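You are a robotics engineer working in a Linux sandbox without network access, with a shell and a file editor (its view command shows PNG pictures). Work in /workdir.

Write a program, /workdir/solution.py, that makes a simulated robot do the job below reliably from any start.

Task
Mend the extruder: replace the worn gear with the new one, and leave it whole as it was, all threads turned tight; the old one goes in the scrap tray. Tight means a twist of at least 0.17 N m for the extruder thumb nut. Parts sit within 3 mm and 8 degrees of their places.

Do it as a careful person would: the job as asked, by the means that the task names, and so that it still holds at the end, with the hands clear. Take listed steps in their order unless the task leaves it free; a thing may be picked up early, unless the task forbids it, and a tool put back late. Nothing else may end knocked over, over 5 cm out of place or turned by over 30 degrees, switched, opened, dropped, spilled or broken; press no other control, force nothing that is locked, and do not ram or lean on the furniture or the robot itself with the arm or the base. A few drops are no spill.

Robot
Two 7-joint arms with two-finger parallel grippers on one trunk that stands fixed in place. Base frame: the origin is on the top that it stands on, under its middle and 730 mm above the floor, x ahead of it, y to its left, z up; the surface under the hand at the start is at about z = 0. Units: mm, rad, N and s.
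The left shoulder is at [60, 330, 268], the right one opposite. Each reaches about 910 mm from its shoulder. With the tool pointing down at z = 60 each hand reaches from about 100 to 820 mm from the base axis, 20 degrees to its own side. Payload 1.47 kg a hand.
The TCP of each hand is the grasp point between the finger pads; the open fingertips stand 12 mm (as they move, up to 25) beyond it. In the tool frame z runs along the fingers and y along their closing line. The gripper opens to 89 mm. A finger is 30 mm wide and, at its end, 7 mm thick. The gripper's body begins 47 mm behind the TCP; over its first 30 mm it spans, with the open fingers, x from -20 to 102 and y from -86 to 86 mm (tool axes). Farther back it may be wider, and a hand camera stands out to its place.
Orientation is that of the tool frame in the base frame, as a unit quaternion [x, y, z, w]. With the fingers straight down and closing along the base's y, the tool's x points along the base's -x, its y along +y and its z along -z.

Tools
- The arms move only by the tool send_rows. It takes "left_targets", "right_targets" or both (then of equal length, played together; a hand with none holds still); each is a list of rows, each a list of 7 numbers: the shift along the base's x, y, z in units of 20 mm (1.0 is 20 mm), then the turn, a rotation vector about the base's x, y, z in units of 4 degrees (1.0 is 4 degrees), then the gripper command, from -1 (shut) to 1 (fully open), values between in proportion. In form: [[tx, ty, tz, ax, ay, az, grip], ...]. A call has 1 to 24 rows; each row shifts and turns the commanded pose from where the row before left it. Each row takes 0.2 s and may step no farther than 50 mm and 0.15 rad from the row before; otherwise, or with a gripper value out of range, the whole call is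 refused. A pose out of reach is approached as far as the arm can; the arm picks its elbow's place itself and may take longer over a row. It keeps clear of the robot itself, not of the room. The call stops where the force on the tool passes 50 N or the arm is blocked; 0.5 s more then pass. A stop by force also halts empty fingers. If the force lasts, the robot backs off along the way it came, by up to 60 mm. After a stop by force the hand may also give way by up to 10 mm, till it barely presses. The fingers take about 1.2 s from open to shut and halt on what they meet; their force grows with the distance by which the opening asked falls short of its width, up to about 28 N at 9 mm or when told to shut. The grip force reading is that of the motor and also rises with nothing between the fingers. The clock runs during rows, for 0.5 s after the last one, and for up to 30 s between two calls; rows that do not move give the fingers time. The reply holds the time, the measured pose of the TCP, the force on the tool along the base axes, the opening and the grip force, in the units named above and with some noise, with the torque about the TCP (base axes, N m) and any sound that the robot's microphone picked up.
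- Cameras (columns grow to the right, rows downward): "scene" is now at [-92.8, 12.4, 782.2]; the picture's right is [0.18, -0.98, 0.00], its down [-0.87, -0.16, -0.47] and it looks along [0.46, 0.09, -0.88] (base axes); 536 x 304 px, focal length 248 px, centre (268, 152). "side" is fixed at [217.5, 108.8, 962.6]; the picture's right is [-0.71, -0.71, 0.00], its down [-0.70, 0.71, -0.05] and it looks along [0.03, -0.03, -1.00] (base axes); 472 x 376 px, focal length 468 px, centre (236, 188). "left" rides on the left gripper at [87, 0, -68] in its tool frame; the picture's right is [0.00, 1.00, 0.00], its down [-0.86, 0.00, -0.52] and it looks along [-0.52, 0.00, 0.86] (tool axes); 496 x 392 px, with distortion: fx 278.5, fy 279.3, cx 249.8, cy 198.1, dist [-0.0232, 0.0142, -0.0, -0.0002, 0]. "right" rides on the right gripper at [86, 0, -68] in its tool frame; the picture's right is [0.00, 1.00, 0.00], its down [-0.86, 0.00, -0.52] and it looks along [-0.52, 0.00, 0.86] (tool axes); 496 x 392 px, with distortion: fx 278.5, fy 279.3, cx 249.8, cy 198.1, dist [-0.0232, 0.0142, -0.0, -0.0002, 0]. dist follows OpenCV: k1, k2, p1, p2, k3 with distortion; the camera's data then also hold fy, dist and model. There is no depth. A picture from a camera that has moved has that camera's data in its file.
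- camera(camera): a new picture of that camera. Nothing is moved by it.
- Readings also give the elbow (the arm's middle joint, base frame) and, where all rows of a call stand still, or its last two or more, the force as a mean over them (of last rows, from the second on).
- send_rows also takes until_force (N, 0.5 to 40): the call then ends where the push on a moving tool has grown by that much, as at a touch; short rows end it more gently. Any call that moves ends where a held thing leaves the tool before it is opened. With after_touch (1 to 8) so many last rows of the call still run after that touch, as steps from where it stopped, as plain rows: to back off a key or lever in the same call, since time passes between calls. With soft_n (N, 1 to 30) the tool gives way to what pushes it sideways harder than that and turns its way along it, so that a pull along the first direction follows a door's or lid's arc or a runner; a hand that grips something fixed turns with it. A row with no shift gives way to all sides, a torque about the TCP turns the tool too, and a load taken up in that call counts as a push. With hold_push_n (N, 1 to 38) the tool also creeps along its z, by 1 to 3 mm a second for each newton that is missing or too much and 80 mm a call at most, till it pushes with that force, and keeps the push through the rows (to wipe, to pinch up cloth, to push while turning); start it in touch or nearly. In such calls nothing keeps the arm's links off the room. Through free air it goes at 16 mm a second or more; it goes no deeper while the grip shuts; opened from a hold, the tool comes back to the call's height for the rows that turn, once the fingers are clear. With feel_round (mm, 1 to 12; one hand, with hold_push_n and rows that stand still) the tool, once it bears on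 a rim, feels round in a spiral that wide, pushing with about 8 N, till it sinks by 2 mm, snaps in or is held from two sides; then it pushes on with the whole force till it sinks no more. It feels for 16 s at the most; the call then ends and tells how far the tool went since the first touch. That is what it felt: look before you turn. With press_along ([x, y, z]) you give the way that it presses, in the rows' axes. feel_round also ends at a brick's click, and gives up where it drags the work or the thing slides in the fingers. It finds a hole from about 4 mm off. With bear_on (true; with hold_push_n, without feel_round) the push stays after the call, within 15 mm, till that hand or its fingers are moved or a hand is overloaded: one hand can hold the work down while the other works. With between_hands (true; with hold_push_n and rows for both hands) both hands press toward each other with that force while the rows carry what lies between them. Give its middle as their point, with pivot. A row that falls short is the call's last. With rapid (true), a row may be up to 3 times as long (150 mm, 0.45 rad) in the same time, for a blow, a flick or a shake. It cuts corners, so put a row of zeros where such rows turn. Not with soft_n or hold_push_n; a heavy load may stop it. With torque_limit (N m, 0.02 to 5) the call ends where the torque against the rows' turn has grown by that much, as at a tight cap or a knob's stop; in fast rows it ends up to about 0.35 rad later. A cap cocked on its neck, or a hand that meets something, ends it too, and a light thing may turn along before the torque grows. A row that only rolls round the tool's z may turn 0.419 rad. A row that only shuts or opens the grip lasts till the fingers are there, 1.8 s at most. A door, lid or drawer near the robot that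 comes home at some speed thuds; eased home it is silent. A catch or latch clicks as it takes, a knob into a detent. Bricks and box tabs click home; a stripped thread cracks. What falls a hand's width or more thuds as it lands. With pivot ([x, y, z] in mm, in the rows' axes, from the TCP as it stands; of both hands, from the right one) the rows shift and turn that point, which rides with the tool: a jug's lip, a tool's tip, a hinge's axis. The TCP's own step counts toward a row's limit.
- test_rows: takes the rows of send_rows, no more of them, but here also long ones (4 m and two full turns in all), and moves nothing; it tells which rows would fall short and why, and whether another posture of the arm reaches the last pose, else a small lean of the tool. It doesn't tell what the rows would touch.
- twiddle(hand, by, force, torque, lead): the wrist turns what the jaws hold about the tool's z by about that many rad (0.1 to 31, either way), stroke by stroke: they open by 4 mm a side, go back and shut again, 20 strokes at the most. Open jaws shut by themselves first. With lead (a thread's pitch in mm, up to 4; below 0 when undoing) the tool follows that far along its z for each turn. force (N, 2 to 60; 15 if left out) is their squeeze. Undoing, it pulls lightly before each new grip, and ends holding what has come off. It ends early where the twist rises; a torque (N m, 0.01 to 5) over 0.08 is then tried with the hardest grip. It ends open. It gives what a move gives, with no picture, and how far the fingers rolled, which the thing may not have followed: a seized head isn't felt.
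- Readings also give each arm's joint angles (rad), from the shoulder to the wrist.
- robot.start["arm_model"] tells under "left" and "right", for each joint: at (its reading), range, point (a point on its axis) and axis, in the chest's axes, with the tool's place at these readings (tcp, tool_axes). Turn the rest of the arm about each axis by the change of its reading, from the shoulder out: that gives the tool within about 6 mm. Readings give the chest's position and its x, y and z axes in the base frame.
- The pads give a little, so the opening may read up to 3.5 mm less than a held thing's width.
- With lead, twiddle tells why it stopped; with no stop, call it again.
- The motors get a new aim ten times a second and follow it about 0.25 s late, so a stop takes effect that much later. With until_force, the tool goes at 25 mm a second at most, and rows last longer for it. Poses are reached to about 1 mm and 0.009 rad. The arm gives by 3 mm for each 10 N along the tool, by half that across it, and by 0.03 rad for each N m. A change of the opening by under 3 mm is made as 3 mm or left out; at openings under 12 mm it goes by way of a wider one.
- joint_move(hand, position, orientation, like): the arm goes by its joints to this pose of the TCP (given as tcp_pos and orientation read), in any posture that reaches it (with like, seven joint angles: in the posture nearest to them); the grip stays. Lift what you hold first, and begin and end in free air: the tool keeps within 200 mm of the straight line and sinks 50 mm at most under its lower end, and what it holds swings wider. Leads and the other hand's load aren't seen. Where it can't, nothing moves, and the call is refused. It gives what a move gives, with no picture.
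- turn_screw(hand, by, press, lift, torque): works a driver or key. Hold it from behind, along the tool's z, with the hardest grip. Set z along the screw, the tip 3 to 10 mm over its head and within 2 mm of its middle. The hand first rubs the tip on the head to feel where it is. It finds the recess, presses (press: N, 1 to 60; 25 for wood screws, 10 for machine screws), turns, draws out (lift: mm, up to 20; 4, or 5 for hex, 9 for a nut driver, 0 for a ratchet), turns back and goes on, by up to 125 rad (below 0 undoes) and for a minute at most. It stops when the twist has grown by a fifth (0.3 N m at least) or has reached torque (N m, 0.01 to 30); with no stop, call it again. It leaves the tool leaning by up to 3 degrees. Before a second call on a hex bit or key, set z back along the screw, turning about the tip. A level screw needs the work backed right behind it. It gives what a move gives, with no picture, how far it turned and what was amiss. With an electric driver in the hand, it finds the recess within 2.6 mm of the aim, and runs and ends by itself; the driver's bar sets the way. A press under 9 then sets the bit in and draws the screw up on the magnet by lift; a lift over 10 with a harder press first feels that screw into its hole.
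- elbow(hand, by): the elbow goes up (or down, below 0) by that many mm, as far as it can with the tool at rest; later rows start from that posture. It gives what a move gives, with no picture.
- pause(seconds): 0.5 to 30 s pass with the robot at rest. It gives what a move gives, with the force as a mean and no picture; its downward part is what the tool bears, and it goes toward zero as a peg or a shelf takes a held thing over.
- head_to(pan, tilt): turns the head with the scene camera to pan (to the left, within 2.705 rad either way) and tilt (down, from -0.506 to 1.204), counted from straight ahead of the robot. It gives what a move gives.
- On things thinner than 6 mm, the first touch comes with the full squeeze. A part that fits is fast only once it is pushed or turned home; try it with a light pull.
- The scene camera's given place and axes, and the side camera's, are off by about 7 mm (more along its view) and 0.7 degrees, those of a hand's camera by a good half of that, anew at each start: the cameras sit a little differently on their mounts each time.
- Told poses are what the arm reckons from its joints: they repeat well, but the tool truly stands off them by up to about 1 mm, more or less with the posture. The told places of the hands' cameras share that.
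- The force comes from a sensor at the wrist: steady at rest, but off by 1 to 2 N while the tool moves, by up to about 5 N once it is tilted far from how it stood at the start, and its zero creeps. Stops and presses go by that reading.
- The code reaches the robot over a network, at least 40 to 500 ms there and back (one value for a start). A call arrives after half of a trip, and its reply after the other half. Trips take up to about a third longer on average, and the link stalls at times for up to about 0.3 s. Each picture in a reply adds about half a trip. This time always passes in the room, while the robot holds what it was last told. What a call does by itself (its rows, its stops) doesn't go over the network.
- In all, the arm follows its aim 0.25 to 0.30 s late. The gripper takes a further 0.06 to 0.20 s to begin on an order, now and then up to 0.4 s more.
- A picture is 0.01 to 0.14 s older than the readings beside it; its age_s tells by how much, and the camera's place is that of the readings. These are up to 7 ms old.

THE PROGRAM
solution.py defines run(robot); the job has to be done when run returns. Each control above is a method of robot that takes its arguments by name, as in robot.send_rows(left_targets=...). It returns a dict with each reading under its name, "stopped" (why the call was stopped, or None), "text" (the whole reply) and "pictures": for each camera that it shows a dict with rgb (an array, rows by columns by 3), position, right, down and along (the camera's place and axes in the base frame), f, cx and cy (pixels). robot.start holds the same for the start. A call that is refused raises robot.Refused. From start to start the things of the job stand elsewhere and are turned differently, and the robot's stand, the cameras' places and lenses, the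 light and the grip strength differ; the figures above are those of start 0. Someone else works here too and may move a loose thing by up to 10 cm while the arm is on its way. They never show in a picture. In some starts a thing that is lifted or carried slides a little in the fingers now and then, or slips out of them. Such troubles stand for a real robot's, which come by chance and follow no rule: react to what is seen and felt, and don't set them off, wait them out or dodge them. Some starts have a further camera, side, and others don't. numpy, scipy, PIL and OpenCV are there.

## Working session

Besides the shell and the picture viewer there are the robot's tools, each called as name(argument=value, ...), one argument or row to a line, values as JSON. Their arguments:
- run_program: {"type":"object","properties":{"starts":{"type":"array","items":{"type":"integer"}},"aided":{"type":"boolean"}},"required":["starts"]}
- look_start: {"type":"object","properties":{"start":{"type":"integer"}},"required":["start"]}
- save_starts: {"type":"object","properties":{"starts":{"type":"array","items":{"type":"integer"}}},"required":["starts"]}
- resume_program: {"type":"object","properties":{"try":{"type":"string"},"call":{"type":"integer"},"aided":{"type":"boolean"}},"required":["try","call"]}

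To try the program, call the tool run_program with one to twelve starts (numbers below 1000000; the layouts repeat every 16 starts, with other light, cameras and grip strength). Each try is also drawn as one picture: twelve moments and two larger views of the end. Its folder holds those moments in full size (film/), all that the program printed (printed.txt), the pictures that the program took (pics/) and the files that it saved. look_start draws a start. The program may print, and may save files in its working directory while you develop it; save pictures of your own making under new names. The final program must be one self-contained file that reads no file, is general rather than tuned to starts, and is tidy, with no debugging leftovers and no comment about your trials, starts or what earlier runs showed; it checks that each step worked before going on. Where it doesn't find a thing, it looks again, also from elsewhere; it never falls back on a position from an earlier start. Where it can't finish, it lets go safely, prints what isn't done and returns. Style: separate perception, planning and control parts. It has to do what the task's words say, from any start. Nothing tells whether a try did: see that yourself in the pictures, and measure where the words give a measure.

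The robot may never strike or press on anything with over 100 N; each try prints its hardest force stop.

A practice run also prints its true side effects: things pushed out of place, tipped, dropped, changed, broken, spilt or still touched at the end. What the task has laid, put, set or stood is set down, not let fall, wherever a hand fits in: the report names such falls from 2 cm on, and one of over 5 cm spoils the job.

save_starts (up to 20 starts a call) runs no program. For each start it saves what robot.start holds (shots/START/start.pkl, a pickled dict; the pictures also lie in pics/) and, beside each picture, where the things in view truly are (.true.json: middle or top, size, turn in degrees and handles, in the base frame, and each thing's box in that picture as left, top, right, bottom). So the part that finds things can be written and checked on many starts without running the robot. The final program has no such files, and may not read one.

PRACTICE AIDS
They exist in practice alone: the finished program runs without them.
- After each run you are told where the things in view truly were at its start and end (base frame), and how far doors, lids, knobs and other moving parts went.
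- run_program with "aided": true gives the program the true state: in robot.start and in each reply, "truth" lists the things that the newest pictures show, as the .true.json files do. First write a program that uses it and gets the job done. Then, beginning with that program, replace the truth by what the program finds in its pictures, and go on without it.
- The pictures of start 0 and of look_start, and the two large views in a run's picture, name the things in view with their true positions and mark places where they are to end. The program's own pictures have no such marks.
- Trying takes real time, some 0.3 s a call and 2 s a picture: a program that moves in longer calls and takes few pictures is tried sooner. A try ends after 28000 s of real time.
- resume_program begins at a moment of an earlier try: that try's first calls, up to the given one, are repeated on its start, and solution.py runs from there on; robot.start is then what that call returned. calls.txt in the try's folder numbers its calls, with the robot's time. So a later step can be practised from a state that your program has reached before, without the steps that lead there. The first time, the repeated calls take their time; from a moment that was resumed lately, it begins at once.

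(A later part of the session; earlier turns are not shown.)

```bash
cd /workdir; ls runs | tail -4; for s in 0 2; do echo "=== $s"; sed -n '/\* draw_off spinner/,/\* set_down/p' runs/010_start$s/log.txt | head -42 | cut -c1-185 | sed -e 's/; the commanded pose.*//'; done
```

```text
010_start0
010_start12
010_start2
010_start6
=== 0
  49   42.6 * draw_off spinner seated rise 0.00 TRUE [279. 127. 98.] y-90 t0
  50   43.4 > r 1 [0. 0. 2.5] r0  = [278.6 128.1 118.3] y-90 l0.1 q-28 F [ 0.3 1.6 -5.1] T0.01 w24.8 
  51   44.2 > r 1 [0. 0. 1.8] r0  = [278.6 128. 118.3] y-90 l0.1 q-28 F [ 1.7 3.1 -9.5] T0.00 w24.8 
  52   45.0 > r 1 [0. 0. 0.7] r0  = [278.8 126.8 118.3] y-90 l0.2 q-28 F [ 1.7 2.3 -10.4] T-0.03 w24.8 
  53   45.8 > r 1 [0. 0. 0.6] r0  = [278.9 126.7 118.3] y-90 l0.4 q-28 F [ 1.7 2. -10.1] T-0.02 w24.8 
  54   46.6 > r 1 [0. 0. 0.6] r0  = [279. 126.3 118.4] y-90 l0.5 q-28 F [ 1.1 -1. -13. ] T0.00 w24.8 
  55   47.9 > r 4 [ 0. 0. -5.8] r0  = [279.3 127.7 123.2] y-90 l0.4 q-28 F [-2.8 -9.3 4.2] T0.00 w24.8 heard: pop
  55   47.9 * hold_down
  56   49.9 > l 1 [0. 0. 0.] r0  = [300.1 599.6 330. ] y-90 l0.1 q42 F [ 0.2 0. -0.2] T0.00 w0.0 
  58   57.5 > l 22 [ -20.5 -341.7 -236.6] r-90  = [279.1 258. 93.4] y-181 l50.1 q-53 F [ 0. -0.2 0.2] T-0.01 w0.0 
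  58   57.5 travel l [279.4 188.3 33.4] y-180 l50 cost -12 of 30
  59   61.7 > l 18 [ -0.1 -70. -52. ] r0 {'until': 8.0} = [279. 187.6 41.6] y-181 l50.0 q-70 F [ 0.3 -0.3 -0.1] T-0.03 w0.0 
  60   63.5 > l 9 [ 0.4 0.7 -16. ] r0 {'until': 4.0} = [279.9 188.1 34.3] y-180 l50.0 q-72 F [ 0.3 -0.3 0.6] T0.00 w0.0 stopped in row 6 (left hand): touch;
  61   66.0 > l 10 [0. 0. 0.] r0 {'hold_': 22.0, 'press': [0.0, 0.0, -1.0], 'bear_': True} = [279.9 188.3 34.2] y-181 l50.4 q-73 F [-5.1 1.2 19.7] T-0.02 w0.0 
  62   66.8 > r 1 [0. 0. 2.5] r0  = [280.9 131.6 128.2] y-90 l0.6 q-28 F [ 0.5 0. -0.6] T0.00 w24.8 
  63   69.4 > l 10 [ 0.6 70. 60. ] r0  = [280.5 259.2 88.8] y-180 l50.1 q-54 F [-0.4 -0.4 0.2] T0.05 w0.0 
  65   73.1 > l 15 [ 19.5 341.7 235.8] r91  = [299.5 600.4 324.2] y-90 l0.5 q48 F [-0.2 -0.1 -0.3] T-0.01 w0.0 
  66   73.9 > l 1 [ 0.5 -0.4 5.8] r-0  = [299.6 600.3 330.7] y-90 l0.4 q47 F [ 0.3 0. -0.5] T-0.01 w0.0 
  66   73.9 travel l [300. 600. 330.] y-90 l0 cost 0 of 2
  67   73.9 look 14
  67   73.9 level spinner 1.00/37 [ -1.4 -0.6 -20.9] y-175.9 t0.1
  67   73.9 outline spinner 1.00/37 [ -0.9 -0.6 -20.3] y-174.7 t1.3 change [-0.6 0.1 0.6] y1.2 t1.3 TRUE [281. 130. 109.] y-84 t2
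  68   75.2 > r 3 [ 0. 0. 29.2] r0  = [280.7 131.2 157.4] y-90 l0.6 q-27 F [ 0.2 -0.2 -1. ] T0.00 w24.8 
  68   75.2 * set_down spinner held rise 0.00 TRUE [281. 130. 138.] y-84 t2
=== 2
  49   47.6 * draw_off spinner seated rise 0.00 TRUE [279. 127. 98.] y-90 t0
  50   48.5 > r 1 [0. 0. 2.5] r0  = [278.1 125.7 118.8] y-90 l0.2 q-25 F [ 3.5 2.5 -4. ] T-0.01 w24.7 
  51   49.3 > r 1 [0. 0. 2.] r0  = [277.8 125.5 118.8] y-90 l0.0 q-25 F [ 3.7 3.5 -7.6] T-0.01 w24.7 
  52   50.2 > r 1 [0. 0. 1.1] r0  = [276.6 124.7 118.6] y-90 l0.1 q-25 F [ 3.2 3.3 -9. ] T-0.01 w24.7 
  53   51.0 > r 1 [0. 0. 0.8] r0  = [276.1 124.5 118.5] y-90 l0.2 q-25 F [ 2.7 2.9 -10. ] T0.02 w24.7 
  54   51.8 > r 1 [0. 0. 0.6] r0  = [276. 124.3 118.5] y-90 l0.3 q-25 F [ 0.8 0.5 -13.1] T-0.01 w24.7 
  55   53.5 > r 5 [ 0. 0. -6.2] r0  = [276. 125.2 118.7] y-90 l0.3 q-25 F [-3.5 -5.1 0.1] T-0.01 w24.7 
  55   53.5 * hold_down
  56   55.5 > l 1 [0. 0. 0.] r0  = [300.2 599.6 329.5] y-90 l0.1 q47 F [0. 0.1 0.2] T0.00 w0.0 
  58   63.3 > l 22 [ -24. -343.9 -236.5] r-90  = [275.6 256.2 93.6] y-180 l50.2 q-44 F [0.2 0. 0.8] T-0.02 w0.0 
  58   63.3 travel l [276.4 186.1 33.5] y-180 l50 cost -12 of 30
  59   67.5 > l 18 [ 0.4 -70. -52. ] r0 {'until': 8.0} = [276.8 186.4 41.3] y-180 l50.1 q-65 F [0. 0.1 0.3] T0.00 w0.0 
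  60   69.3 > l 8 [ -0.4 -0.3 -16. ] r0 {'until': 4.0} = [276. 185.3 34.7] y-180 l50.1 q-70 F [0.2 0. 0.9] T0.00 w0.0 stopped in row 6 (left hand): touch;
  61   71.9 > l 10 [0. 0. 0.] r0 {'hold_': 22.0, 'press': [0.0, 0.0, -1.0], 'bear_': True} = [276.3 185.6 34.4] y-179 l50.9 q-71 F [-13.4 5.9 43.5] T0.00 w0.0 
  62   75.1 > r 1 [0. 0. 2.5] r0  = [277. 127.2 119.1] y-90 l0.5 q-25 F [-0.8 -1.4 -1.7] T0.00 w24.7 stops so far: 1, the hardest at 55 N | stopped in row 1 (left hand): the force on th
  63   77.8 > l 10 [-0.1 70. 60. ] r0  = [275.6 255.6 94.1] y-179 l50.9 q-43 F [ 0.3 -0.1 0.2] T-0.04 w0.0 stops so far: 1, the hardest at 55 N
  65   81.6 > l 15 [ 23.8 344.4 235.6] r89  = [299.9 599.8 329.6] y-90 l0.2 q51 F [0.1 0.1 0.2] T0.00 w0.0 stops so far: 1, the hardest at 55 N
  65   81.6 travel l [300. 600. 330.] y-90 l0 cost 0 of 2
  65   81.6 ## Setback: the right hand was stopped on its way (stopped in row 1 (left hand): the force on the tool passed its limit at 55 N (the readings are from after the stop); the c
  66   82.9 > r 1 [0. 0. 0.] r0  = [277. 127.2 119. ] y-90 l0.5 q-25 F [-0.3 -0.2 -0.4] T0.00 w36.9 stops so far: 1, the hardest at 55 N
  67   84.1 > r 3 [ 0. 0. 30.9] r0  = [277.1 127.2 149.9] y-90 l0.5 q-25 F [ 0.2 -0.1 -0.7] T0.00 w36.9 stops so far: 1, the hardest at 55 N
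  67   84.1 * grasp spinner seated rise 0.00 TRUE [278. 129. 98.] y-89 t0
  68   84.9 > r 1 [0. 0. 0.] r0  = [277.1 127.3 149.9] y-90 l0.5 q-25 F [ 0.1 -0.4 -0.4] T0.00 w36.9 stops so far: 1, the hardest at 55 N
  70   87.5 > r 9 [-0.1 -1.1 0. ] r-180  = [276.7 126.1 149.5] y-270 l0.3 q151 F [-0.2 -0.4 -0.2] T0.00 w36.9 stops so far: 1, the hardest at 55 N
  70   87.5 travel r [276.9 126.1 118. ] y-270 l0 cost 0 of 2
  71   87.5 look 14
  71   87.5 ext True 0.92/196 [276.2 127.4 -0. ] y-93.0 t0.2 TRUE [278. 129. 50.] y-93 t0
  72   88.6 > r 1 [-0.3 1.4 -6.7] r-3  = [277.1 126.9 143.3] y87 l0.1 q154 F [-0.3 -0.7 -0.2] T-0.01 w36.9 stops so far: 1, the hardest at 55 N
  73   88.6 look 15
  73   88.6 ext True 0.99/188 [276.1 127.9 -0. ] y-92.8 t0.2 TRUE [278. 129. 50.] y-93 t0
  74   90.0 > r 3 [-0.7 1.1 -5. ] r0  = [276. 128.4 138.4] y87 l0.1 q154 F [-0.4 -0.6 -0.3] T0.00 w36.9 stops so far: 1, the hardest at 55 N
  75   92.1 > r 7 [ 0.4 -0.4 -16.3] r0 {'until': 4.0} = [276.2 128.3 121.6] y87 l0.3 q153 F [-0.1 -0.1 -0.1] T-0.01 w36.9 stops so far: 1, the hardest at 55 N
  75   92.1 height -0.4 off [-0.2 0.3]
  76   93.1 > r 2 [ 0.2 -0.3 -4. ] r0 {'until': 4.0} = [276.2 128.3 118.3] y87 l0.1 q153 F [-0.1 -0.2 -0.1] T-0.01 w36.9 stops so far: 1, the hardest at 55 N
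  76   93.1 height 0.3 off [-0.2 0.3]
  77   94.6 > r 1 [0. 0. 0.] r0  = [277.4 128.1 118.4] y87 l0.2 q153 F [ 2.6 -0.2 0.1] T-0.01 w24.7 stops so far: 1, the hardest at 55 N
  77   94.6 * draw_off spinner seated rise 0.00 TRUE [278. 129. 98.] y-89 t0
  78   95.4 > r 1 [0. 0. 2.5] r0  = [277.4 128.1 118.4] y87 l0.2 q153 F [ 3.9 2.1 -4.1] T-0.01 w24.7 stops so far: 1, the hardest at 55 N
  79   96.2 > r 1 [0. 0. 2.] r0  = [276.9 127.7 118.4] y87 l0.1 q153 F [ 3.6 3.1 -7.3] T-0.01 w24.7 stops so far: 1, the hardest at 55 N
  80   97.1 > r 1 [0. 0. 1.2] r0  = [276.2 127.1 118.4] y87 l0.0 q154 F [ 2.5 2.7 -8.5] T-0.03 w24.7 stops so far: 1, the hardest at 55 N
  81   97.9 > r 1 [0. 0. 0.9] r0  = [275.4 126.6 118.1] y87 l0.2 q154 F [ 2.4 1.9 -10. ] T-0.01 w24.7 stops so far: 1, the hardest at 55 N
  82   98.8 > r 1 [0. 0. 0.6] r0  = [274.8 126. 118.4] y88 l0.2 q154 F [ -0.4 -0.4 -13.2] T0.02 w24.7 stops so far: 1, the hardest at 55 N
```

View /workdir/runs/010_start0/film.png

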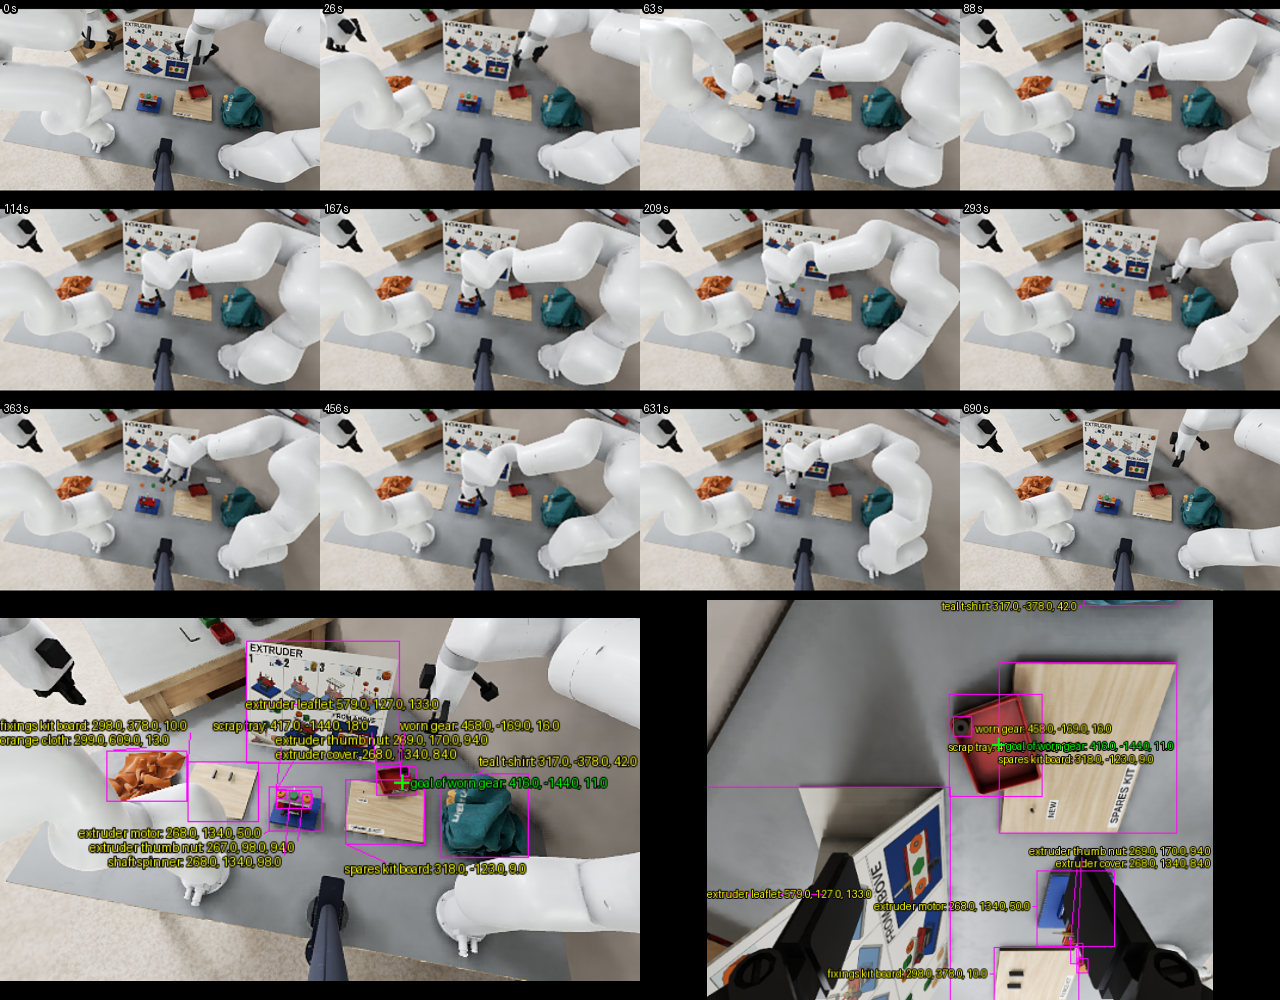

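```bash
cd /workdir; cat > dev/lg.sh <<'E'
#!/bin/bash
# usage: lg.sh run from_call to_call [grep -v pattern]
awk -v a=$2 -v b=$3 '$1>=a && $1<=b' /workdir/runs/$1/log.txt | grep -v "${4:-look [0-9]}" | sed -e 's/; the commanded pose[^|]*//; s/stops so far: [0-9]*, the hardest at [0-9]* N//; s/ r-\?0 / /; s/stopped in row/stop/; s/\. / /g; s/\.\]/]/g; s/\[ /[/g; s/  */ /g; s/thumb //' | cut -c1-${W:-150}
E
chmod +x dev/lg.sh; dev/lg.sh 010_start2 83 99 "look\|travel"; for s in 6 12; do echo == $s; n=$(grep -m1 "draw_off spinner" runs/010_start$s/log.txt | awk '{print $1}'); m=$(grep -m1 "set_down spinner" runs/010_start$s/log.txt | awk '{print $1}'); dev/lg.sh 010_start$s $n $m "look\|level\|outline" | head -34; done
```

```text
 83 100.4 > r 5 [0 0 -6.8] = [275.6 127.6 118.3] y87 l0.0 q154 F [-4.6 -6.3 -0.5] T-0.03 w24.7 
 83 100.4 * hold_down
 84 101.3 > l 1 [0 0 0] = [299.7 599.9 329.5] y-90 l0.2 q51 F [0.1 0 0.2] T0.01 w0.0 
 86 109.5 > l 22 [-17.4 -342.3 -236.5] r-93 = [282 257.4 93.4] y-183 l50.0 q-36 F [0.1 0.2 0.3] T-0.01 w0.0 
 87 113.7 > l 18 [-3.5 -69.9 -52 ] {'until': 8.0} = [278.1 187.3 41.3] y-183 l50.0 q-45 F [-0.1 0.3 0.1] T0.02 w0.0 
 88 115.5 > l 9 [1 0.5 -16 ] {'until': 4.0} = [278.7 187.6 35.3] y-183 l50.0 q-46 F [0.2 0.2 1.9] T0.01 w0.0 | stop 6 (left hand): touch;
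 89 118.1 > l 10 [0 0 0] {'hold_': 22.0, 'press': [0.0, 0.0, -1.0], 'bear_': True} = [278.8 188.5 34.5] y-183 l50.1 q-46 F [-3.5 4.6 21.2] T-0.01 w0.0
 90 118.9 > r 1 [0 0 2.5] = [275.2 128 118.4] y87 l0.1 q154 F [-0.9 -1.7 -3 ] T0.02 w24.7 
 91 119.8 > r 1 [0 0 2.5] = [275.2 128 118.4] y87 l0.1 q154 F [0.8 1.8 -8.7] T0.02 w24.7 
 92 120.6 > r 1 [0 0 2.5] = [275.2 128 118.4] y87 l0.1 q154 F [1.7 4 -12.5] T0.02 w24.7 
 93 121.6 > r 1 [0 0 2.5] = [275.6 128.3 128.5] y87 l0.3 q154 F [-0.6 -0.5 -0.6] T0.00 w24.7 heard: pop | 
 94 124.3 > l 10 [4.2 69.9 60 ] = [283.1 258 90.6] y-183 l50.0 q-37 F [0 -0.2 0.1] T-0.01 w0.0 
 96 128.4 > l 17 [17 341.6 235.5] r138 = [300.5 599.3 325.5] y-45 l0.2 q96 F [-0.2 0.1 0 ] T0.00 w0.0 
 97 129.3 > l 1 [-0.5 0.7 4.5] = [299.8 600.2 331 ] y-45 l0.2 q95 F [-0.3 0 0.5] T0.00 w0.0 
 98 129.3 level spinner 0.81/47 [1.3 -1.4 -20.8] y2.5 t0.2
 98 129.3 outline spinner 0.83/47 [0.6 -1.5 -21.7] y3.7 t1.6 change [-0.7 -0 -0.9] y1.2 t1.5 TRUE [276 129 107] y-90 t1
 99 130.6 > r 2 [0 0 21.6] = [275.2 127.7 149.7] y87 l0.1 q154 F [-0.1 -0.3 -0.3] T0.00 w24.7 
 99 130.6 * set_down spinner held rise 0.00 TRUE [276 128 129] y-90 t1
== 6
 48 53.8 > r 1 [0 0 0] = [151.1 52.1 118.2] y-73 l0.1 q-36 F [2.9 0.5 0.3] T0.00 w24.9 
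 48 53.8 * draw_off spinner seated rise 0.00 TRUE [151 51 98] y-73 t0
 49 54.8 > r 1 [0 0 2.5] = [150.8 51.9 118.4] y-73 l0.0 q-36 F [3.8 3.2 -5.1] T0.01 w24.9 
 50 55.7 > r 1 [0 0 1.6] = [150 51 118.3] y-73 l0.2 q-36 F [2.6 3 -9.1] T0.00 w24.9 
 51 56.6 > r 1 [0 0 0.6] = [150 51 118.3] y-73 l0.2 q-36 F [2.7 2.8 -9 ] T0.00 w24.9 
 52 57.5 > r 1 [0 0 0.6] = [149.2 49.9 118.3] y-73 l0.3 q-36 F [1.3 -0.5 -11.4] T-0.01 w24.9 
 53 58.5 > r 1 [0 0 0.6] = [149.7 50.9 118.2] y-73 l0.2 q-36 F [0.4 -0.2 -14.7] T-0.01 w24.9 
 54 60.0 > r 4 [0 0 -5.8] = [150.1 51.2 118.1] y-73 l0.1 q-36 F [-1.2 -4.4 0.3] T-0.01 w24.9 
 54 60.0 * hold_down
 55 62.1 > l 1 [0 0 0] = [300.3 600.3 330.4] y-90 l0.1 q56 F [0.1 0 -0.2] T0.00 w0.0 
 56 62.1 ? left hand would fall short: row 2, 3, 4, 5, 6 (row 2: the arm would meet the robot's body; short by 179.0 mm and 0.0 rad; no clear posture 
 57 62.1 ? left hand would fall short: row 4, 5, 6 (row 4: the arm would meet the robot's body; short by 196.0 mm and 0.349 rad; no clear posture reac
 58 62.1 ? left hand would fall short: row 4, 5, 6 (row 4: the arm would meet the robot's body; short by 105.0 mm and 0.297 rad; no clear posture reac
 59 62.1 ? left hand would fall short: row 4, 5, 6 (row 4: the arm would meet the robot's body; short by 0.0 mm and 0.087 rad; no clear posture reache
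 60 62.1 ? left hand would fall short: row 4, 5, 6 (row 4: the arm would meet the robot's body; short by 22.0 mm and 0.035 rad; no clear posture reach
 61 62.1 ? left hand would fall short: row 4, 5, 6 (row 4: joint 2 at its end (1 is at the shoulder); short by 15.0 mm and 0.052 rad; no clear posture
 62 62.1 ? left hand would fall short: row 2, 3, 4, 5, 6, 7, 8 (row 2: the arm would meet the robot's body; short by 179.0 mm and 0.0 rad; no clear po
 63 62.1 ? left hand would fall short: row 6, 7, 8 (row 6: the arm would meet the robot's body; short by 246.0 mm and 0.436 rad; no clear posture reac
 64 62.1 ? left hand would fall short: row 6, 7, 8 (row 6: the arm would meet the robot's body; short by 105.0 mm and 0.297 rad; no clear posture reac
 65 62.1 ? left hand would fall short: row 4, 5, 6, 7, 8 (row 4: the arm would meet the other arm; short by 0.0 mm and 0.454 rad; no clear posture rea
 66 62.1 ? left hand would fall short: row 6, 7, 8 (row 6: the arm would meet the robot's body; short by 20.0 mm and 0.035 rad; no clear posture reach
 67 62.1 ? left hand would fall short: row 6, 7, 8 (row 6: joint 2 at its end (1 is at the shoulder); short by 18.0 mm and 0.07 rad; no clear posture 
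 68 62.1 ? left hand would fall short: row 6, 7 (row 6: joint 2, 4 at its end (1 is at the shoulder); short by 27.0 mm and 0.0 rad; another posture of
 69 62.1 ? left hand would fall short: row 2, 3, 4, 5, 6, 7 (row 2: the arm would meet the robot's body; short by 173.0 mm and 0.0 rad; no clear postu
 70 62.1 ? left hand would fall short: row 5, 6, 7 (row 5: the arm would meet the robot's body; short by 137.0 mm and 0.244 rad; no clear posture reac
 71 62.1 ? left hand would fall short: row 5, 6, 7 (row 5: the arm would meet the robot's body; short by 66.0 mm and 0.192 rad; no clear posture reach
 72 62.1 ? left hand would fall short: row 6, 7 (row 6: the arm would meet the robot's body; short by 174.0 mm and 0.0 rad; no clear posture reaches t
 73 62.1 ? left hand would fall short: row 2, 3, 4, 5, 6, 7, 8 (row 2: the arm would meet the robot's body; short by 285.0 mm and 0.0 rad; another pos
 74 62.1 ? left hand would fall short: row 6, 7, 8 (row 6: the arm would meet the robot's body; short by 325.0 mm and 0.506 rad; another posture of th
 75 62.1 ? left hand would fall short: row 6, 7, 8 (row 6: the arm would meet the other arm; short by 290.0 mm and 0.698 rad; another posture of the a
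 76 62.1 ? left hand would fall short: row 2, 7, 8 (row 2: the arm would meet the robot's body; short by 141.0 mm and 0.0 rad; another posture of the 
 77 62.1 ? left hand would fall short: row 6, 7, 8 (row 6: the arm would meet the robot's body; short by 160.0 mm and 0.279 rad; another posture of th
 78 62.1 ? left hand would fall short: row 6, 7, 8 (row 6: the arm would meet the other arm; short by 240.0 mm and 0.681 rad; another posture of the a
 79 62.1 ? left hand would fall short: row 2, 3, 4, 5, 6, 7, 8 (row 2: the arm would meet the robot's body; short by 284.0 mm and 0.0 rad; no clear po
== 12
 55 57.0 > r 1 [0 0 0] = [279 126.9 117.7] y-90 l0.1 q-17 F [-1.2 -0.4 0.1] T0.00 w24.8 
 55 57.0 * draw_off spinner seated rise 0.00 TRUE [279 127 98] y-90 t0
 56 57.9 > r 1 [0 0 2.5] = [279 126.9 117.7] y-90 l0.3 q-17 F [-1.3 2.2 -5.9] T0.00 w24.8 
 57 58.7 > r 1 [0 0 1.6] = [279 126.8 117.7] y-90 l0.3 q-17 F [-0.9 3.2 -8.1] T0.00 w24.8 
 58 59.5 > r 1 [0 0 1] = [279.2 126.8 122.8] y-90 l0.3 q-17 F [-2.5 -0.6 0.2] T-0.01 w24.8 heard: pop
 60 61.1 > r 3 [0 0 26.9] = [280 126.4 149.9] y-90 l0.1 q-19 F [-0.1 -0.5 -0.3] T-0.01 w24.8 
 60 61.1 * set_down spinner held rise 0.00 TRUE [280 127 130] y-90 t0
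```

```bash
cd /workdir; ls; wc -l src/*; cat build.sh; cat src/a_head* src/b_geometry*
```

```text
build.sh
dev
m.png
m0.png
m1.png
m2.png
pics
runs
shots
solution.py
src
start0
   15 src/a_head.py
  249 src/b_geometry.py
  260 src/c_vision.py
  280 src/d_scene.py
  197 src/e_plan.py
  143 src/f_arm.py
  127 src/g_scout.py
  322 src/h_fitter.py
   37 src/i_job.py
 1630 total
#!/bin/bash
# usage: build.sh [extra dev files]   (no args: clean program)
cd /workdir
python3 - "$@" <<'P'
import glob,sys
parts=[open(f).read().rstrip('\n') for f in sorted(glob.glob('src/[a-z]_*.py'))+sys.argv[1:]]
s='\n\n\n'.join(parts)+'\n'
compile(s,'solution.py','exec'); open('solution.py','w').write(s); print(s.count('\n'),'lines')
P
"""Replaces the extruder's worn gear with the new one.

The right hand takes off the spinner, the thumb nuts and the cover, puts the worn gear in the scrap
tray, fits the new gear and builds the extruder up again. The left hand holds the extruder down if
the spinner sits too fast. Lengths are in mm, forces in N, angles in degrees unless said otherwise.
"""
import re
from dataclasses import dataclass
from functools import cached_property, lru_cache, partial
from itertools import chain

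import cv2
import numpy as np
from scipy.spatial.transform import Rotation

# ======================================================================================
# Geometry: poses, and the shapes of the things and of the hand
# ======================================================================================

UP = np.array([0., 0., 1.])


def heading(angle):
    return np.array([np.cos(np.radians(angle)), np.sin(np.radians(angle)), 0.])


def bearing(vector):
    return float(np.degrees(np.arctan2(vector[1], vector[0])))


def wrap(angle, period=360.):
    return (angle + period / 2) % period - period / 2


def turn(axis, angle):
    return Rotation.from_rotvec(np.radians(angle) * np.asarray(axis, float)).as_matrix()


def unit(vectors):
    return vectors / np.maximum(np.linalg.norm(vectors, axis=-1, keepdims=True), 1e-9)


def apart(a, b):
    """Distance between two points as seen from above."""
    return float(np.hypot(a[0] - b[0], a[1] - b[1]))


class Pose:
    """A place and three axes (the columns of a rotation matrix)."""

    def __init__(self, place=(0., 0., 0.), axes=None):
        self.place = np.array(place, float)
        self.axes = np.eye(3) if axes is None else np.array(axes, float)

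    def __matmul__(self, other):
        return Pose(self.outer(other.place), self.axes @ other.axes)

    def inverse(self):
        return Pose(-self.place @ self.axes, self.axes.T)

    def outer(self, points):
        return np.asarray(points, float) @ self.axes.T + self.place

    def inner(self, points):
        return (np.asarray(points, float) - self.place) @ self.axes

    def shifted(self, by):
        return Pose(self.place + by, self.axes)

    def raised(self, by):
        return self.shifted(by * UP)

    def at_height(self, z):
        return self.raised(z - self.place[2])

    def spun(self, angle):
        """Turned about its own z."""
        return Pose(self.place, self.axes @ turn(UP, angle))

    def nudged(self, step):
        """Shifted by step[:3] and turned by step[3:], both in its own axes."""
        return self @ Pose(step[:3], Rotation.from_rotvec(step[3:], degrees=True).as_matrix())

    def differs(self, other):
        """By how much, as the distance plus the angle between the two."""
        angle = np.degrees(Rotation.from_matrix(self.axes.T @ other.axes).magnitude())
        return float(np.linalg.norm(self.place - other.place) + angle)

    @property
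    def yaw(self):
        return bearing(self.axes[:, 0])

    @property
    def tilt(self):
        return float(np.degrees(np.arccos(np.clip(self.axes[2, 2], -1., 1.))))


def upright(place, yaw=0.):
    return Pose(place, turn(UP, yaw))


def rectangle(length, width):
    corners = np.array([[1, -1], [1, 1], [-1, 1], [-1, -1], [1, -1]]) * [length / 2, width / 2]
    sides = [np.linspace(a, b, int(np.linalg.norm(b - a) / 2.5) + 1, endpoint=False)
             for a, b in zip(corners, corners[1:])]
    return np.vstack(sides)


def circle(radius, lobes=0, depth=0., count=48):
    angles = np.linspace(0., 2 * np.pi, count, endpoint=False)
    radii = radius - depth * np.abs(np.sin(lobes * angles / 2)) ** 1.2
    return radii[:, None] * np.c_[np.cos(angles), np.sin(angles)]


class Prism:
    """An outline drawn out along z. With a colour, its contour is looked for in pictures."""

    def __init__(self, outline, bottom, top, colour=None, at=(0., 0.)):
        self.outline = outline + at
        self.bottom, self.top, self.colour = bottom, top, colour
        along = unit(np.roll(self.outline, -1, 0) - self.outline)
        self.middles = (np.roll(self.outline, -1, 0) + self.outline) / 2
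        self.tangents = np.c_[along, np.zeros(len(along))]
        self.normals = np.cross(self.tangents, UP)
        hull = cv2.approxPolyDP(cv2.convexHull(self.outline.astype(np.float32)), 0.25, True)[:, 0]
        sides = unit(np.cross(np.c_[np.roll(hull, -1, 0) - hull, np.zeros(len(hull))], UP))
        self.corners = np.array([[x, y, z] for x, y in hull for z in (bottom, top)])
        self.middle = (self.corners.min(0) + self.corners.max(0)) / 2
        self.radius = np.linalg.norm(self.corners - self.middle, axis=1).max()
        self.planes = np.vstack([sides, UP, -UP])
        self.offsets = np.r_[(sides[:, :2] * hull).sum(1), top, -bottom]

    def distance(self, points):
        """How far the points lie outside; a little too low off the edges."""
        return (points @ self.planes.T - self.offsets).max(-1)

    def hides(self, points, eye, margin):
        """Which of the points have the prism, grown by the margin, between them and the eye."""
        outside = points @ self.planes.T - self.offsets - margin
        change = (eye - points) @ self.planes.T
        crossing = -outside / np.where(np.abs(change) < 1e-9, 1e-9, change)
        enters = np.where(change < 0, crossing, 0.).max(1).clip(0., None)
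        leaves = np.where(change >= 0, crossing, 1.).min(1).clip(None, 1.)
        return enters < leaves

    def contour(self, eye):
        """Points, tangents and outward directions of the contour that the eye sees."""
        facing = ((eye[:2] - self.middles) * self.normals[:, :2]).sum(1) > 0
        points, tangents, outward = [], [], []
        for z, normal in ((self.top, UP), (self.bottom, -UP)):
            rim = facing != ((eye[2] - z) * normal[2] > 0)
            points.append(np.c_[self.middles[rim], np.full(rim.sum(), z)])
            tangents.append(self.tangents[rim])
            outward.append(unit(self.normals[rim] + normal))
        heights = np.arange(self.bottom + 1., self.top - 0.5, 1.5)
        ahead, sight = self.outline.mean(0) - eye[:2], self.outline - eye[:2]
        angles = np.arctan2(sight @ [-ahead[1], ahead[0]], sight @ ahead)
        if np.ptp(angles) < 2.:
            for i, side in ((angles.argmax(), 1.), (angles.argmin(), -1.)):
                points.append(np.c_[np.tile(self.outline[i], (len(heights), 1)), heights])
                tangents.append(np.tile(UP, (len(heights), 1)))
                outward.append(np.tile(side * unit(np.cross(UP, [*sight[i], 0.])), (len(heights), 1)))
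        points, tangents, outward = map(np.vstack, (points, tangents, outward))
        clear = ~self.hides(points + 1.6 * outward, eye, -0.2)
        return points[clear], tangents[clear], outward[clear]


class Hole:
    """The mouth of a bore in a face that looks up (side 1) or down (side -1)."""
    colour = 'dark'

    def __init__(self, radius, z, side=1, at=(0., 0.)):
        self.ring = Prism(circle(radius, count=24), z, z, at=at)
        self.z, self.side = z, side

    def hides(self, points, eye, margin):
        return np.zeros(len(points), bool)

    def contour(self, eye):
        points = np.c_[self.ring.middles, np.full(len(self.ring.middles), self.z)]
        open_to_view = unit(eye - points)[:, 2] * self.side > 0.35
        return points[open_to_view], self.ring.tangents[open_to_view], self.ring.normals[open_to_view]


@dataclass(frozen=True, eq=False)
class Shape:
    """A loose thing about its middle; it looks the same again after a turn by period about its z."""
    colour: str
    length: float
    width: float
    height: float
    period: float
    pieces: list

    @cached_property
    def body(self):
        return Prism(self.pieces[0].outline, -self.height / 2, self.height / 2)


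STUDS = (36., -36.)
SPINNER = Shape('green', 25., 25., 15., 60., [Prism(circle(13., 6, 1.8), -7.5, 7.5, 'green'), Hole(2.6, -7.5, -1)])
NUT = Shape('orange', 25., 25., 13., 30.,
            [Prism(circle(12.5, 12, 0.9, 72), -3.6, 6.4, 'orange'), Hole(3., 6.4), Hole(3., -6.5, -1)])
COVER = Shape('white', 92., 34., 8., 180., [Prism(rectangle(92., 34.2), -4., 4., 'white')]
              + [Hole(3.3, 4., at=(x, 0.)) for x in (0., *STUDS)])
NEW_GEAR = Shape('brass', 18., 18., 20., 0.,
                 [Prism(circle(9.), -2., 10., 'brass'), Prism(circle(8.5), -9.8, -2., 'brass'),
                  Hole(2.6, 10.), Hole(2.6, -10., -1)])
WORN_GEAR = Shape('dark', 18., 18., 20., 0., [Prism(circle(9.), -10., 10., 'dark')])
TRAY = Shape('red', 100., 80., 22., 180., [Prism(rectangle(100., 80.), -11., 11., 'red')])
TRAY_FLOOR = -7.
TRAY_WALLS = [Prism(rectangle(100., 80.), -11., TRAY_FLOOR),
              *[Prism(rectangle(100., 3.), -11., 11., at=(0., y)) for y in (38.5, -38.5)],
              *[Prism(rectangle(3., 80.), -11., 11., at=(x, 0.)) for x in (48.5, -48.5)]]

SHAFT_TOP = 99.
THREAD, PITCH = 6., 1.
FOOT = Prism(rectangle(130., 100.), 0., 12.)
BASE = Prism(rectangle(130.2, 100.2), 11., 12., 'blue')
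LEVER_KNOB = np.array([-17., -39., 76.])
EXTRUDER = [BASE,
            Prism(rectangle(90.5, 44.4), 53.7, 57.7, 'red'),
            Prism(rectangle(52., 52.), 12., 24.),
            Prism(rectangle(43., 43.), 24., 54.),
            Prism(rectangle(14., 68.), 58., 64., at=(-17., -14.)),
            Prism(rectangle(12., 16.), 58., 76., at=LEVER_KNOB[:2]),
            Prism(rectangle(6., 30.), 61., 68., at=(-7., 28.)),
            *[Prism(circle(3.), 58., SHAFT_TOP, at=(x, 0.)) for x in (0., *STUDS)],
            *[Prism(circle(5.5), 58., 80., at=(x, 0.)) for x in STUDS]]


def mounted(pieces, pose=None):
    return [(piece, pose or Pose()) for piece in pieces]


def tip_reach(opening):
    """How far the fingertips stand beyond the TCP."""
    return float(np.interp(opening, (0., 18., 25., 34., 45., 60., 89.), (24.6, 25.3, 25.3, 24.7, 23.5, 21., 12.3)))


def hand_pose(place, yaw, lean=0.):
    """Fingers down, camera opposite to the heading yaw; leaning towards that heading lifts the camera."""
    return Pose(place, turn(UP, yaw) @ turn((0., 1., 0.), 180. + lean))


def hand_yaw(tool):
    return bearing(tool.axes[:, 1]) - 90.


@lru_cache
def finger_pieces(opening):
    """Both fingers with their links, in the tool's axes."""
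    tip = tip_reach(opening)
    steps = ((7.5, -18., 0.), (13., -45., -17.), (27., -60., -41.), (45., -75., -55.))
    return [Prism(rectangle(29., thickness), tip + back, tip + front, at=(0., side * (opening + thickness) / 2))
            for side in (1., -1.) for thickness, back, front in steps]


@lru_cache
def hand_pieces(opening):
    """The whole hand, in the tool's axes."""
    body = Prism(rectangle(44., min(opening + 100., 172.)), -77., -47.)
    camera = Prism(rectangle(104., 60.), -100., -47., at=(52., 0.))
    return [*finger_pieces(opening), body, camera, Prism(circle(50.), -260., -77.)]
```

```bash
cd /workdir; cat src/f_arm* src/i_job*
```

```text
# ======================================================================================
# Control: one arm
# ======================================================================================

class Setback(Exception):
    """A step went wrong in a way that another try may mend."""


class Arm:
    """Moves one hand along poses. aim is the pose last commanded, and tool the one measured."""

    def __init__(self, robot, side):
        self.robot, self.side, self.sounds = robot, side, ''
        self.read(robot.start)
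        self.aim, self.asked = self.tool, self.opening
        model = robot.start['arm_model'][side]
        self.shoulder = np.array(model['point'][0])
        self.sense = -np.sign(self.tool.axes[:, 2] @ model['axis'][-1])
        self.shunned, self.chosen = [], None

    def read(self, reply):
        place, quaternion, self.opening, force, torque, joints = (
            reply[f'{self.side}_{name}']
            for name in ('tcp_pos', 'orientation', 'width', 'wrist_force', 'ft_torque', 'joint angles'))
        self.tool = Pose(place, Rotation.from_quat(quaternion).as_matrix())
        self.force, self.torque, self.wrist = np.array(force), np.array(torque), np.degrees(joints[-1])
        self.stopped, self.text = reply['stopped'] or '', reply['text']
        self.sounds += ' '.join(re.findall(r'heard: .*', self.text))

    @property
    def wound(self):
        """How far the wrist stands from its middle, anticlockwise as seen from above."""
        return self.sense * self.wrist

    def rows(self, poses):
        """The rows that lead through the poses, in whole tenths of a millimetre, and where they end."""
        rows, last = [], self.aim
        for pose in poses:
            shift = np.round(pose.place - last.place, 1)
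            swing = Rotation.from_matrix(pose.axes @ last.axes.T).as_rotvec(degrees=True)
            rows.append([float(v) for v in (*(shift / 20.), *(swing / 4.), np.clip(self.asked / 44.5 - 1., -1., 1.))])
            last = Pose(last.place + shift, pose.axes)
        return {f'{self.side}_targets': rows}, last

    def reach(self, poses):
        """How many of the poses the arm would get to, one after the other."""
        short = re.search(r'fall short: rows? (\d+)', self.robot.test_rows(**self.rows(poses)[0])['text'])
        return int(short.group(1)) - 1 if short else len(poses)

    def send(self, poses, **options):
        """Plays the poses as rows; false if the arm stopped or fell short."""
        for first in range(0, len(poses), 24):
            rows, end = self.rows(poses[first:first + 24])
            self.read(self.robot.send_rows(**rows, **options))
            if "lies on the row's line" in self.text:
                way = unit(end.place - self.aim.place)
                self.aim = Pose(self.aim.place + way * (way @ (self.tool.place - self.aim.place)), end.axes)
                return False
            if self.stopped or 'out of reach' in self.text or 'hold_push_n' in options:
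                self.aim = self.tool
                return False
            self.aim = end
        return True

    def move(self, *poses, stride=45., **options):
        legs = zip((self.aim, *poses), poses)
        return self.send([pose for a, b in legs if a.differs(b) > 0.05 for pose in steps(a, b, stride)], **options)

    def go(self, *poses, stride=45., **options):
        """A move that nothing ought to stop."""
        if not self.move(*poses, stride=stride, **options):
            raise Setback(f'the {self.side} hand was stopped on its way ({self.stopped or "out of reach"})')

    def true_to(self, goal):
        """The aim that makes up for how far sideways the tool now hangs off its aim."""
        return goal.shifted(((self.aim.place - self.tool.place) * [1., 1., 0.]).clip(-1.5, 1.5))

    def grip(self, opening):
        self.asked = opening
        self.send([self.aim])

    def roll(self, angle, rate=23.6, rise=0., **options):
        """Rolls anticlockwise as seen from above; returns how far the hand turned, and whether it got through."""
        wound, yaw = self.wound, hand_yaw(self.tool)
        shares = np.linspace(0., 1., int(abs(angle) / rate) + 2)[1:]
        through = self.send([self.aim.spun(-share * angle).raised(share * rise) for share in shares], **options)
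        roughly = self.wound - wound
        return roughly + wrap(hand_yaw(self.tool) - yaw - roughly), through

    def roll_limits(self):
        """How far the wrist can be wound either way with the hand at this place."""
        limits = []
        for way in (-1., 1.):
            room = max(155. - way * self.wound, 0.)
            poses = rolls(self.aim, way * room, 15.)
            reached = self.reach(poses)
            limits.append(self.wound + way * room * (1. if reached == len(poses) else max(reached - 1, 0) / len(poses)))
        return limits

    def twist_to(self, goal):
        """The turn about the vertical that leads to the goal with the wrist least wound, and that winding."""
        swing = wrap(bearing(goal.place - self.shoulder) - bearing(self.aim.place - self.shoulder))
        wound = wrap(self.wound + hand_yaw(goal) - hand_yaw(self.aim) - swing)
        return wound - self.wound + swing, wound

    def travel(self, scene, options, stop=overhead):
        """Takes the cheapest pose that the arm can reach, goes as far as stop(pose), and returns the pose."""
        def cost(option):
            twist, wound = self.twist_to(option[1])
            tried = sum(option[1].differs(pose) < 20. for pose in self.shunned)
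            return option[0] + 0.03 * abs(twist) + max(abs(wound) - 135., 0.) + 40. * tried

        hub = (340., 0.3 * self.shoulder[1])
        for _, goal in sorted(options, key=cost)[:40]:
            for route in routes(scene, self.aim, stop(goal), self.twist_to(goal)[0], self.opening, hub):
                reached = self.reach([*route, goal])
                if reached > len(route):
                    self.go(*route)
                    if self.tool.differs(self.aim) > 2.5:
                        self.aim = self.tool
                        self.go(route[-1])
                    self.chosen = goal
                    return goal
                if reached >= len(route) - 1:
                    break
        raise Setback(f'the {self.side} hand finds no clear way to its goal')

    def shun(self):
        """Makes the goal last chosen less likely to be chosen again."""
        self.shunned += [] if self.chosen is None else [self.chosen]

    def pull(self, most, zero):
        """Draws upwards in small steps; true once that goes freely, false if it takes more than most."""
        start, load = self.tool, 0.
        for _ in range(30):
            self.go(self.aim.raised(np.clip(0.25 * (most - load), 0.6, 2.5)))
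            load, risen = zero - self.force[2], self.tool.place[2] - start.place[2]
            if risen > 2.5 and load < min(most, 4.):
                return True
            if load > most or risen > 5.:
                break
        self.go(self.aim.at_height(start.place[2]), stride=1.5)
        return False
# ======================================================================================
# The job
# ======================================================================================

TRIES = 7


def persist(fitter, step):
    """Tries a step until it works, choosing differently after each setback; false if it never does."""
    for arm in (fitter.hand, fitter.helper):
        arm.shunned, arm.chosen = [], None
    for _ in range(TRIES):
        try:
            step()
            return True
        except (Setback, fitter.hand.robot.Refused) as setback:
            print(f'Setback: {setback}.')
            fitter.hand.shun()
            fitter.helper.shun()
            fitter.withdraw()
    return False


def run(robot):
    fitter = Fitter(robot)
    scene = fitter.scene
    to_do = [('find the extruder, the tray and the new gear', fitter.prepare),
             *[(f'take off the {part.name}', partial(fitter.remove, part))
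               for part in (scene.spinner, *scene.nuts, scene.cover)],
             ('put the worn gear in the scrap tray', partial(fitter.scrap, scene.worn)),
             *[(f'fit the {part.name}', partial(fitter.install, part))
               for part in (scene.new, scene.cover, *scene.nuts, scene.spinner)],
             ('see that the worn gear is still in the tray', partial(fitter.scrap, scene.worn))]
    while to_do and persist(fitter, to_do[0][1]):
        print(f'Done: {to_do.pop(0)[0]}.')
    persist(fitter, fitter.stand_clear)
    print('Not done: ' + '; '.join(name for name, _ in to_do) + '.' if to_do else 'The extruder is mended.')
```

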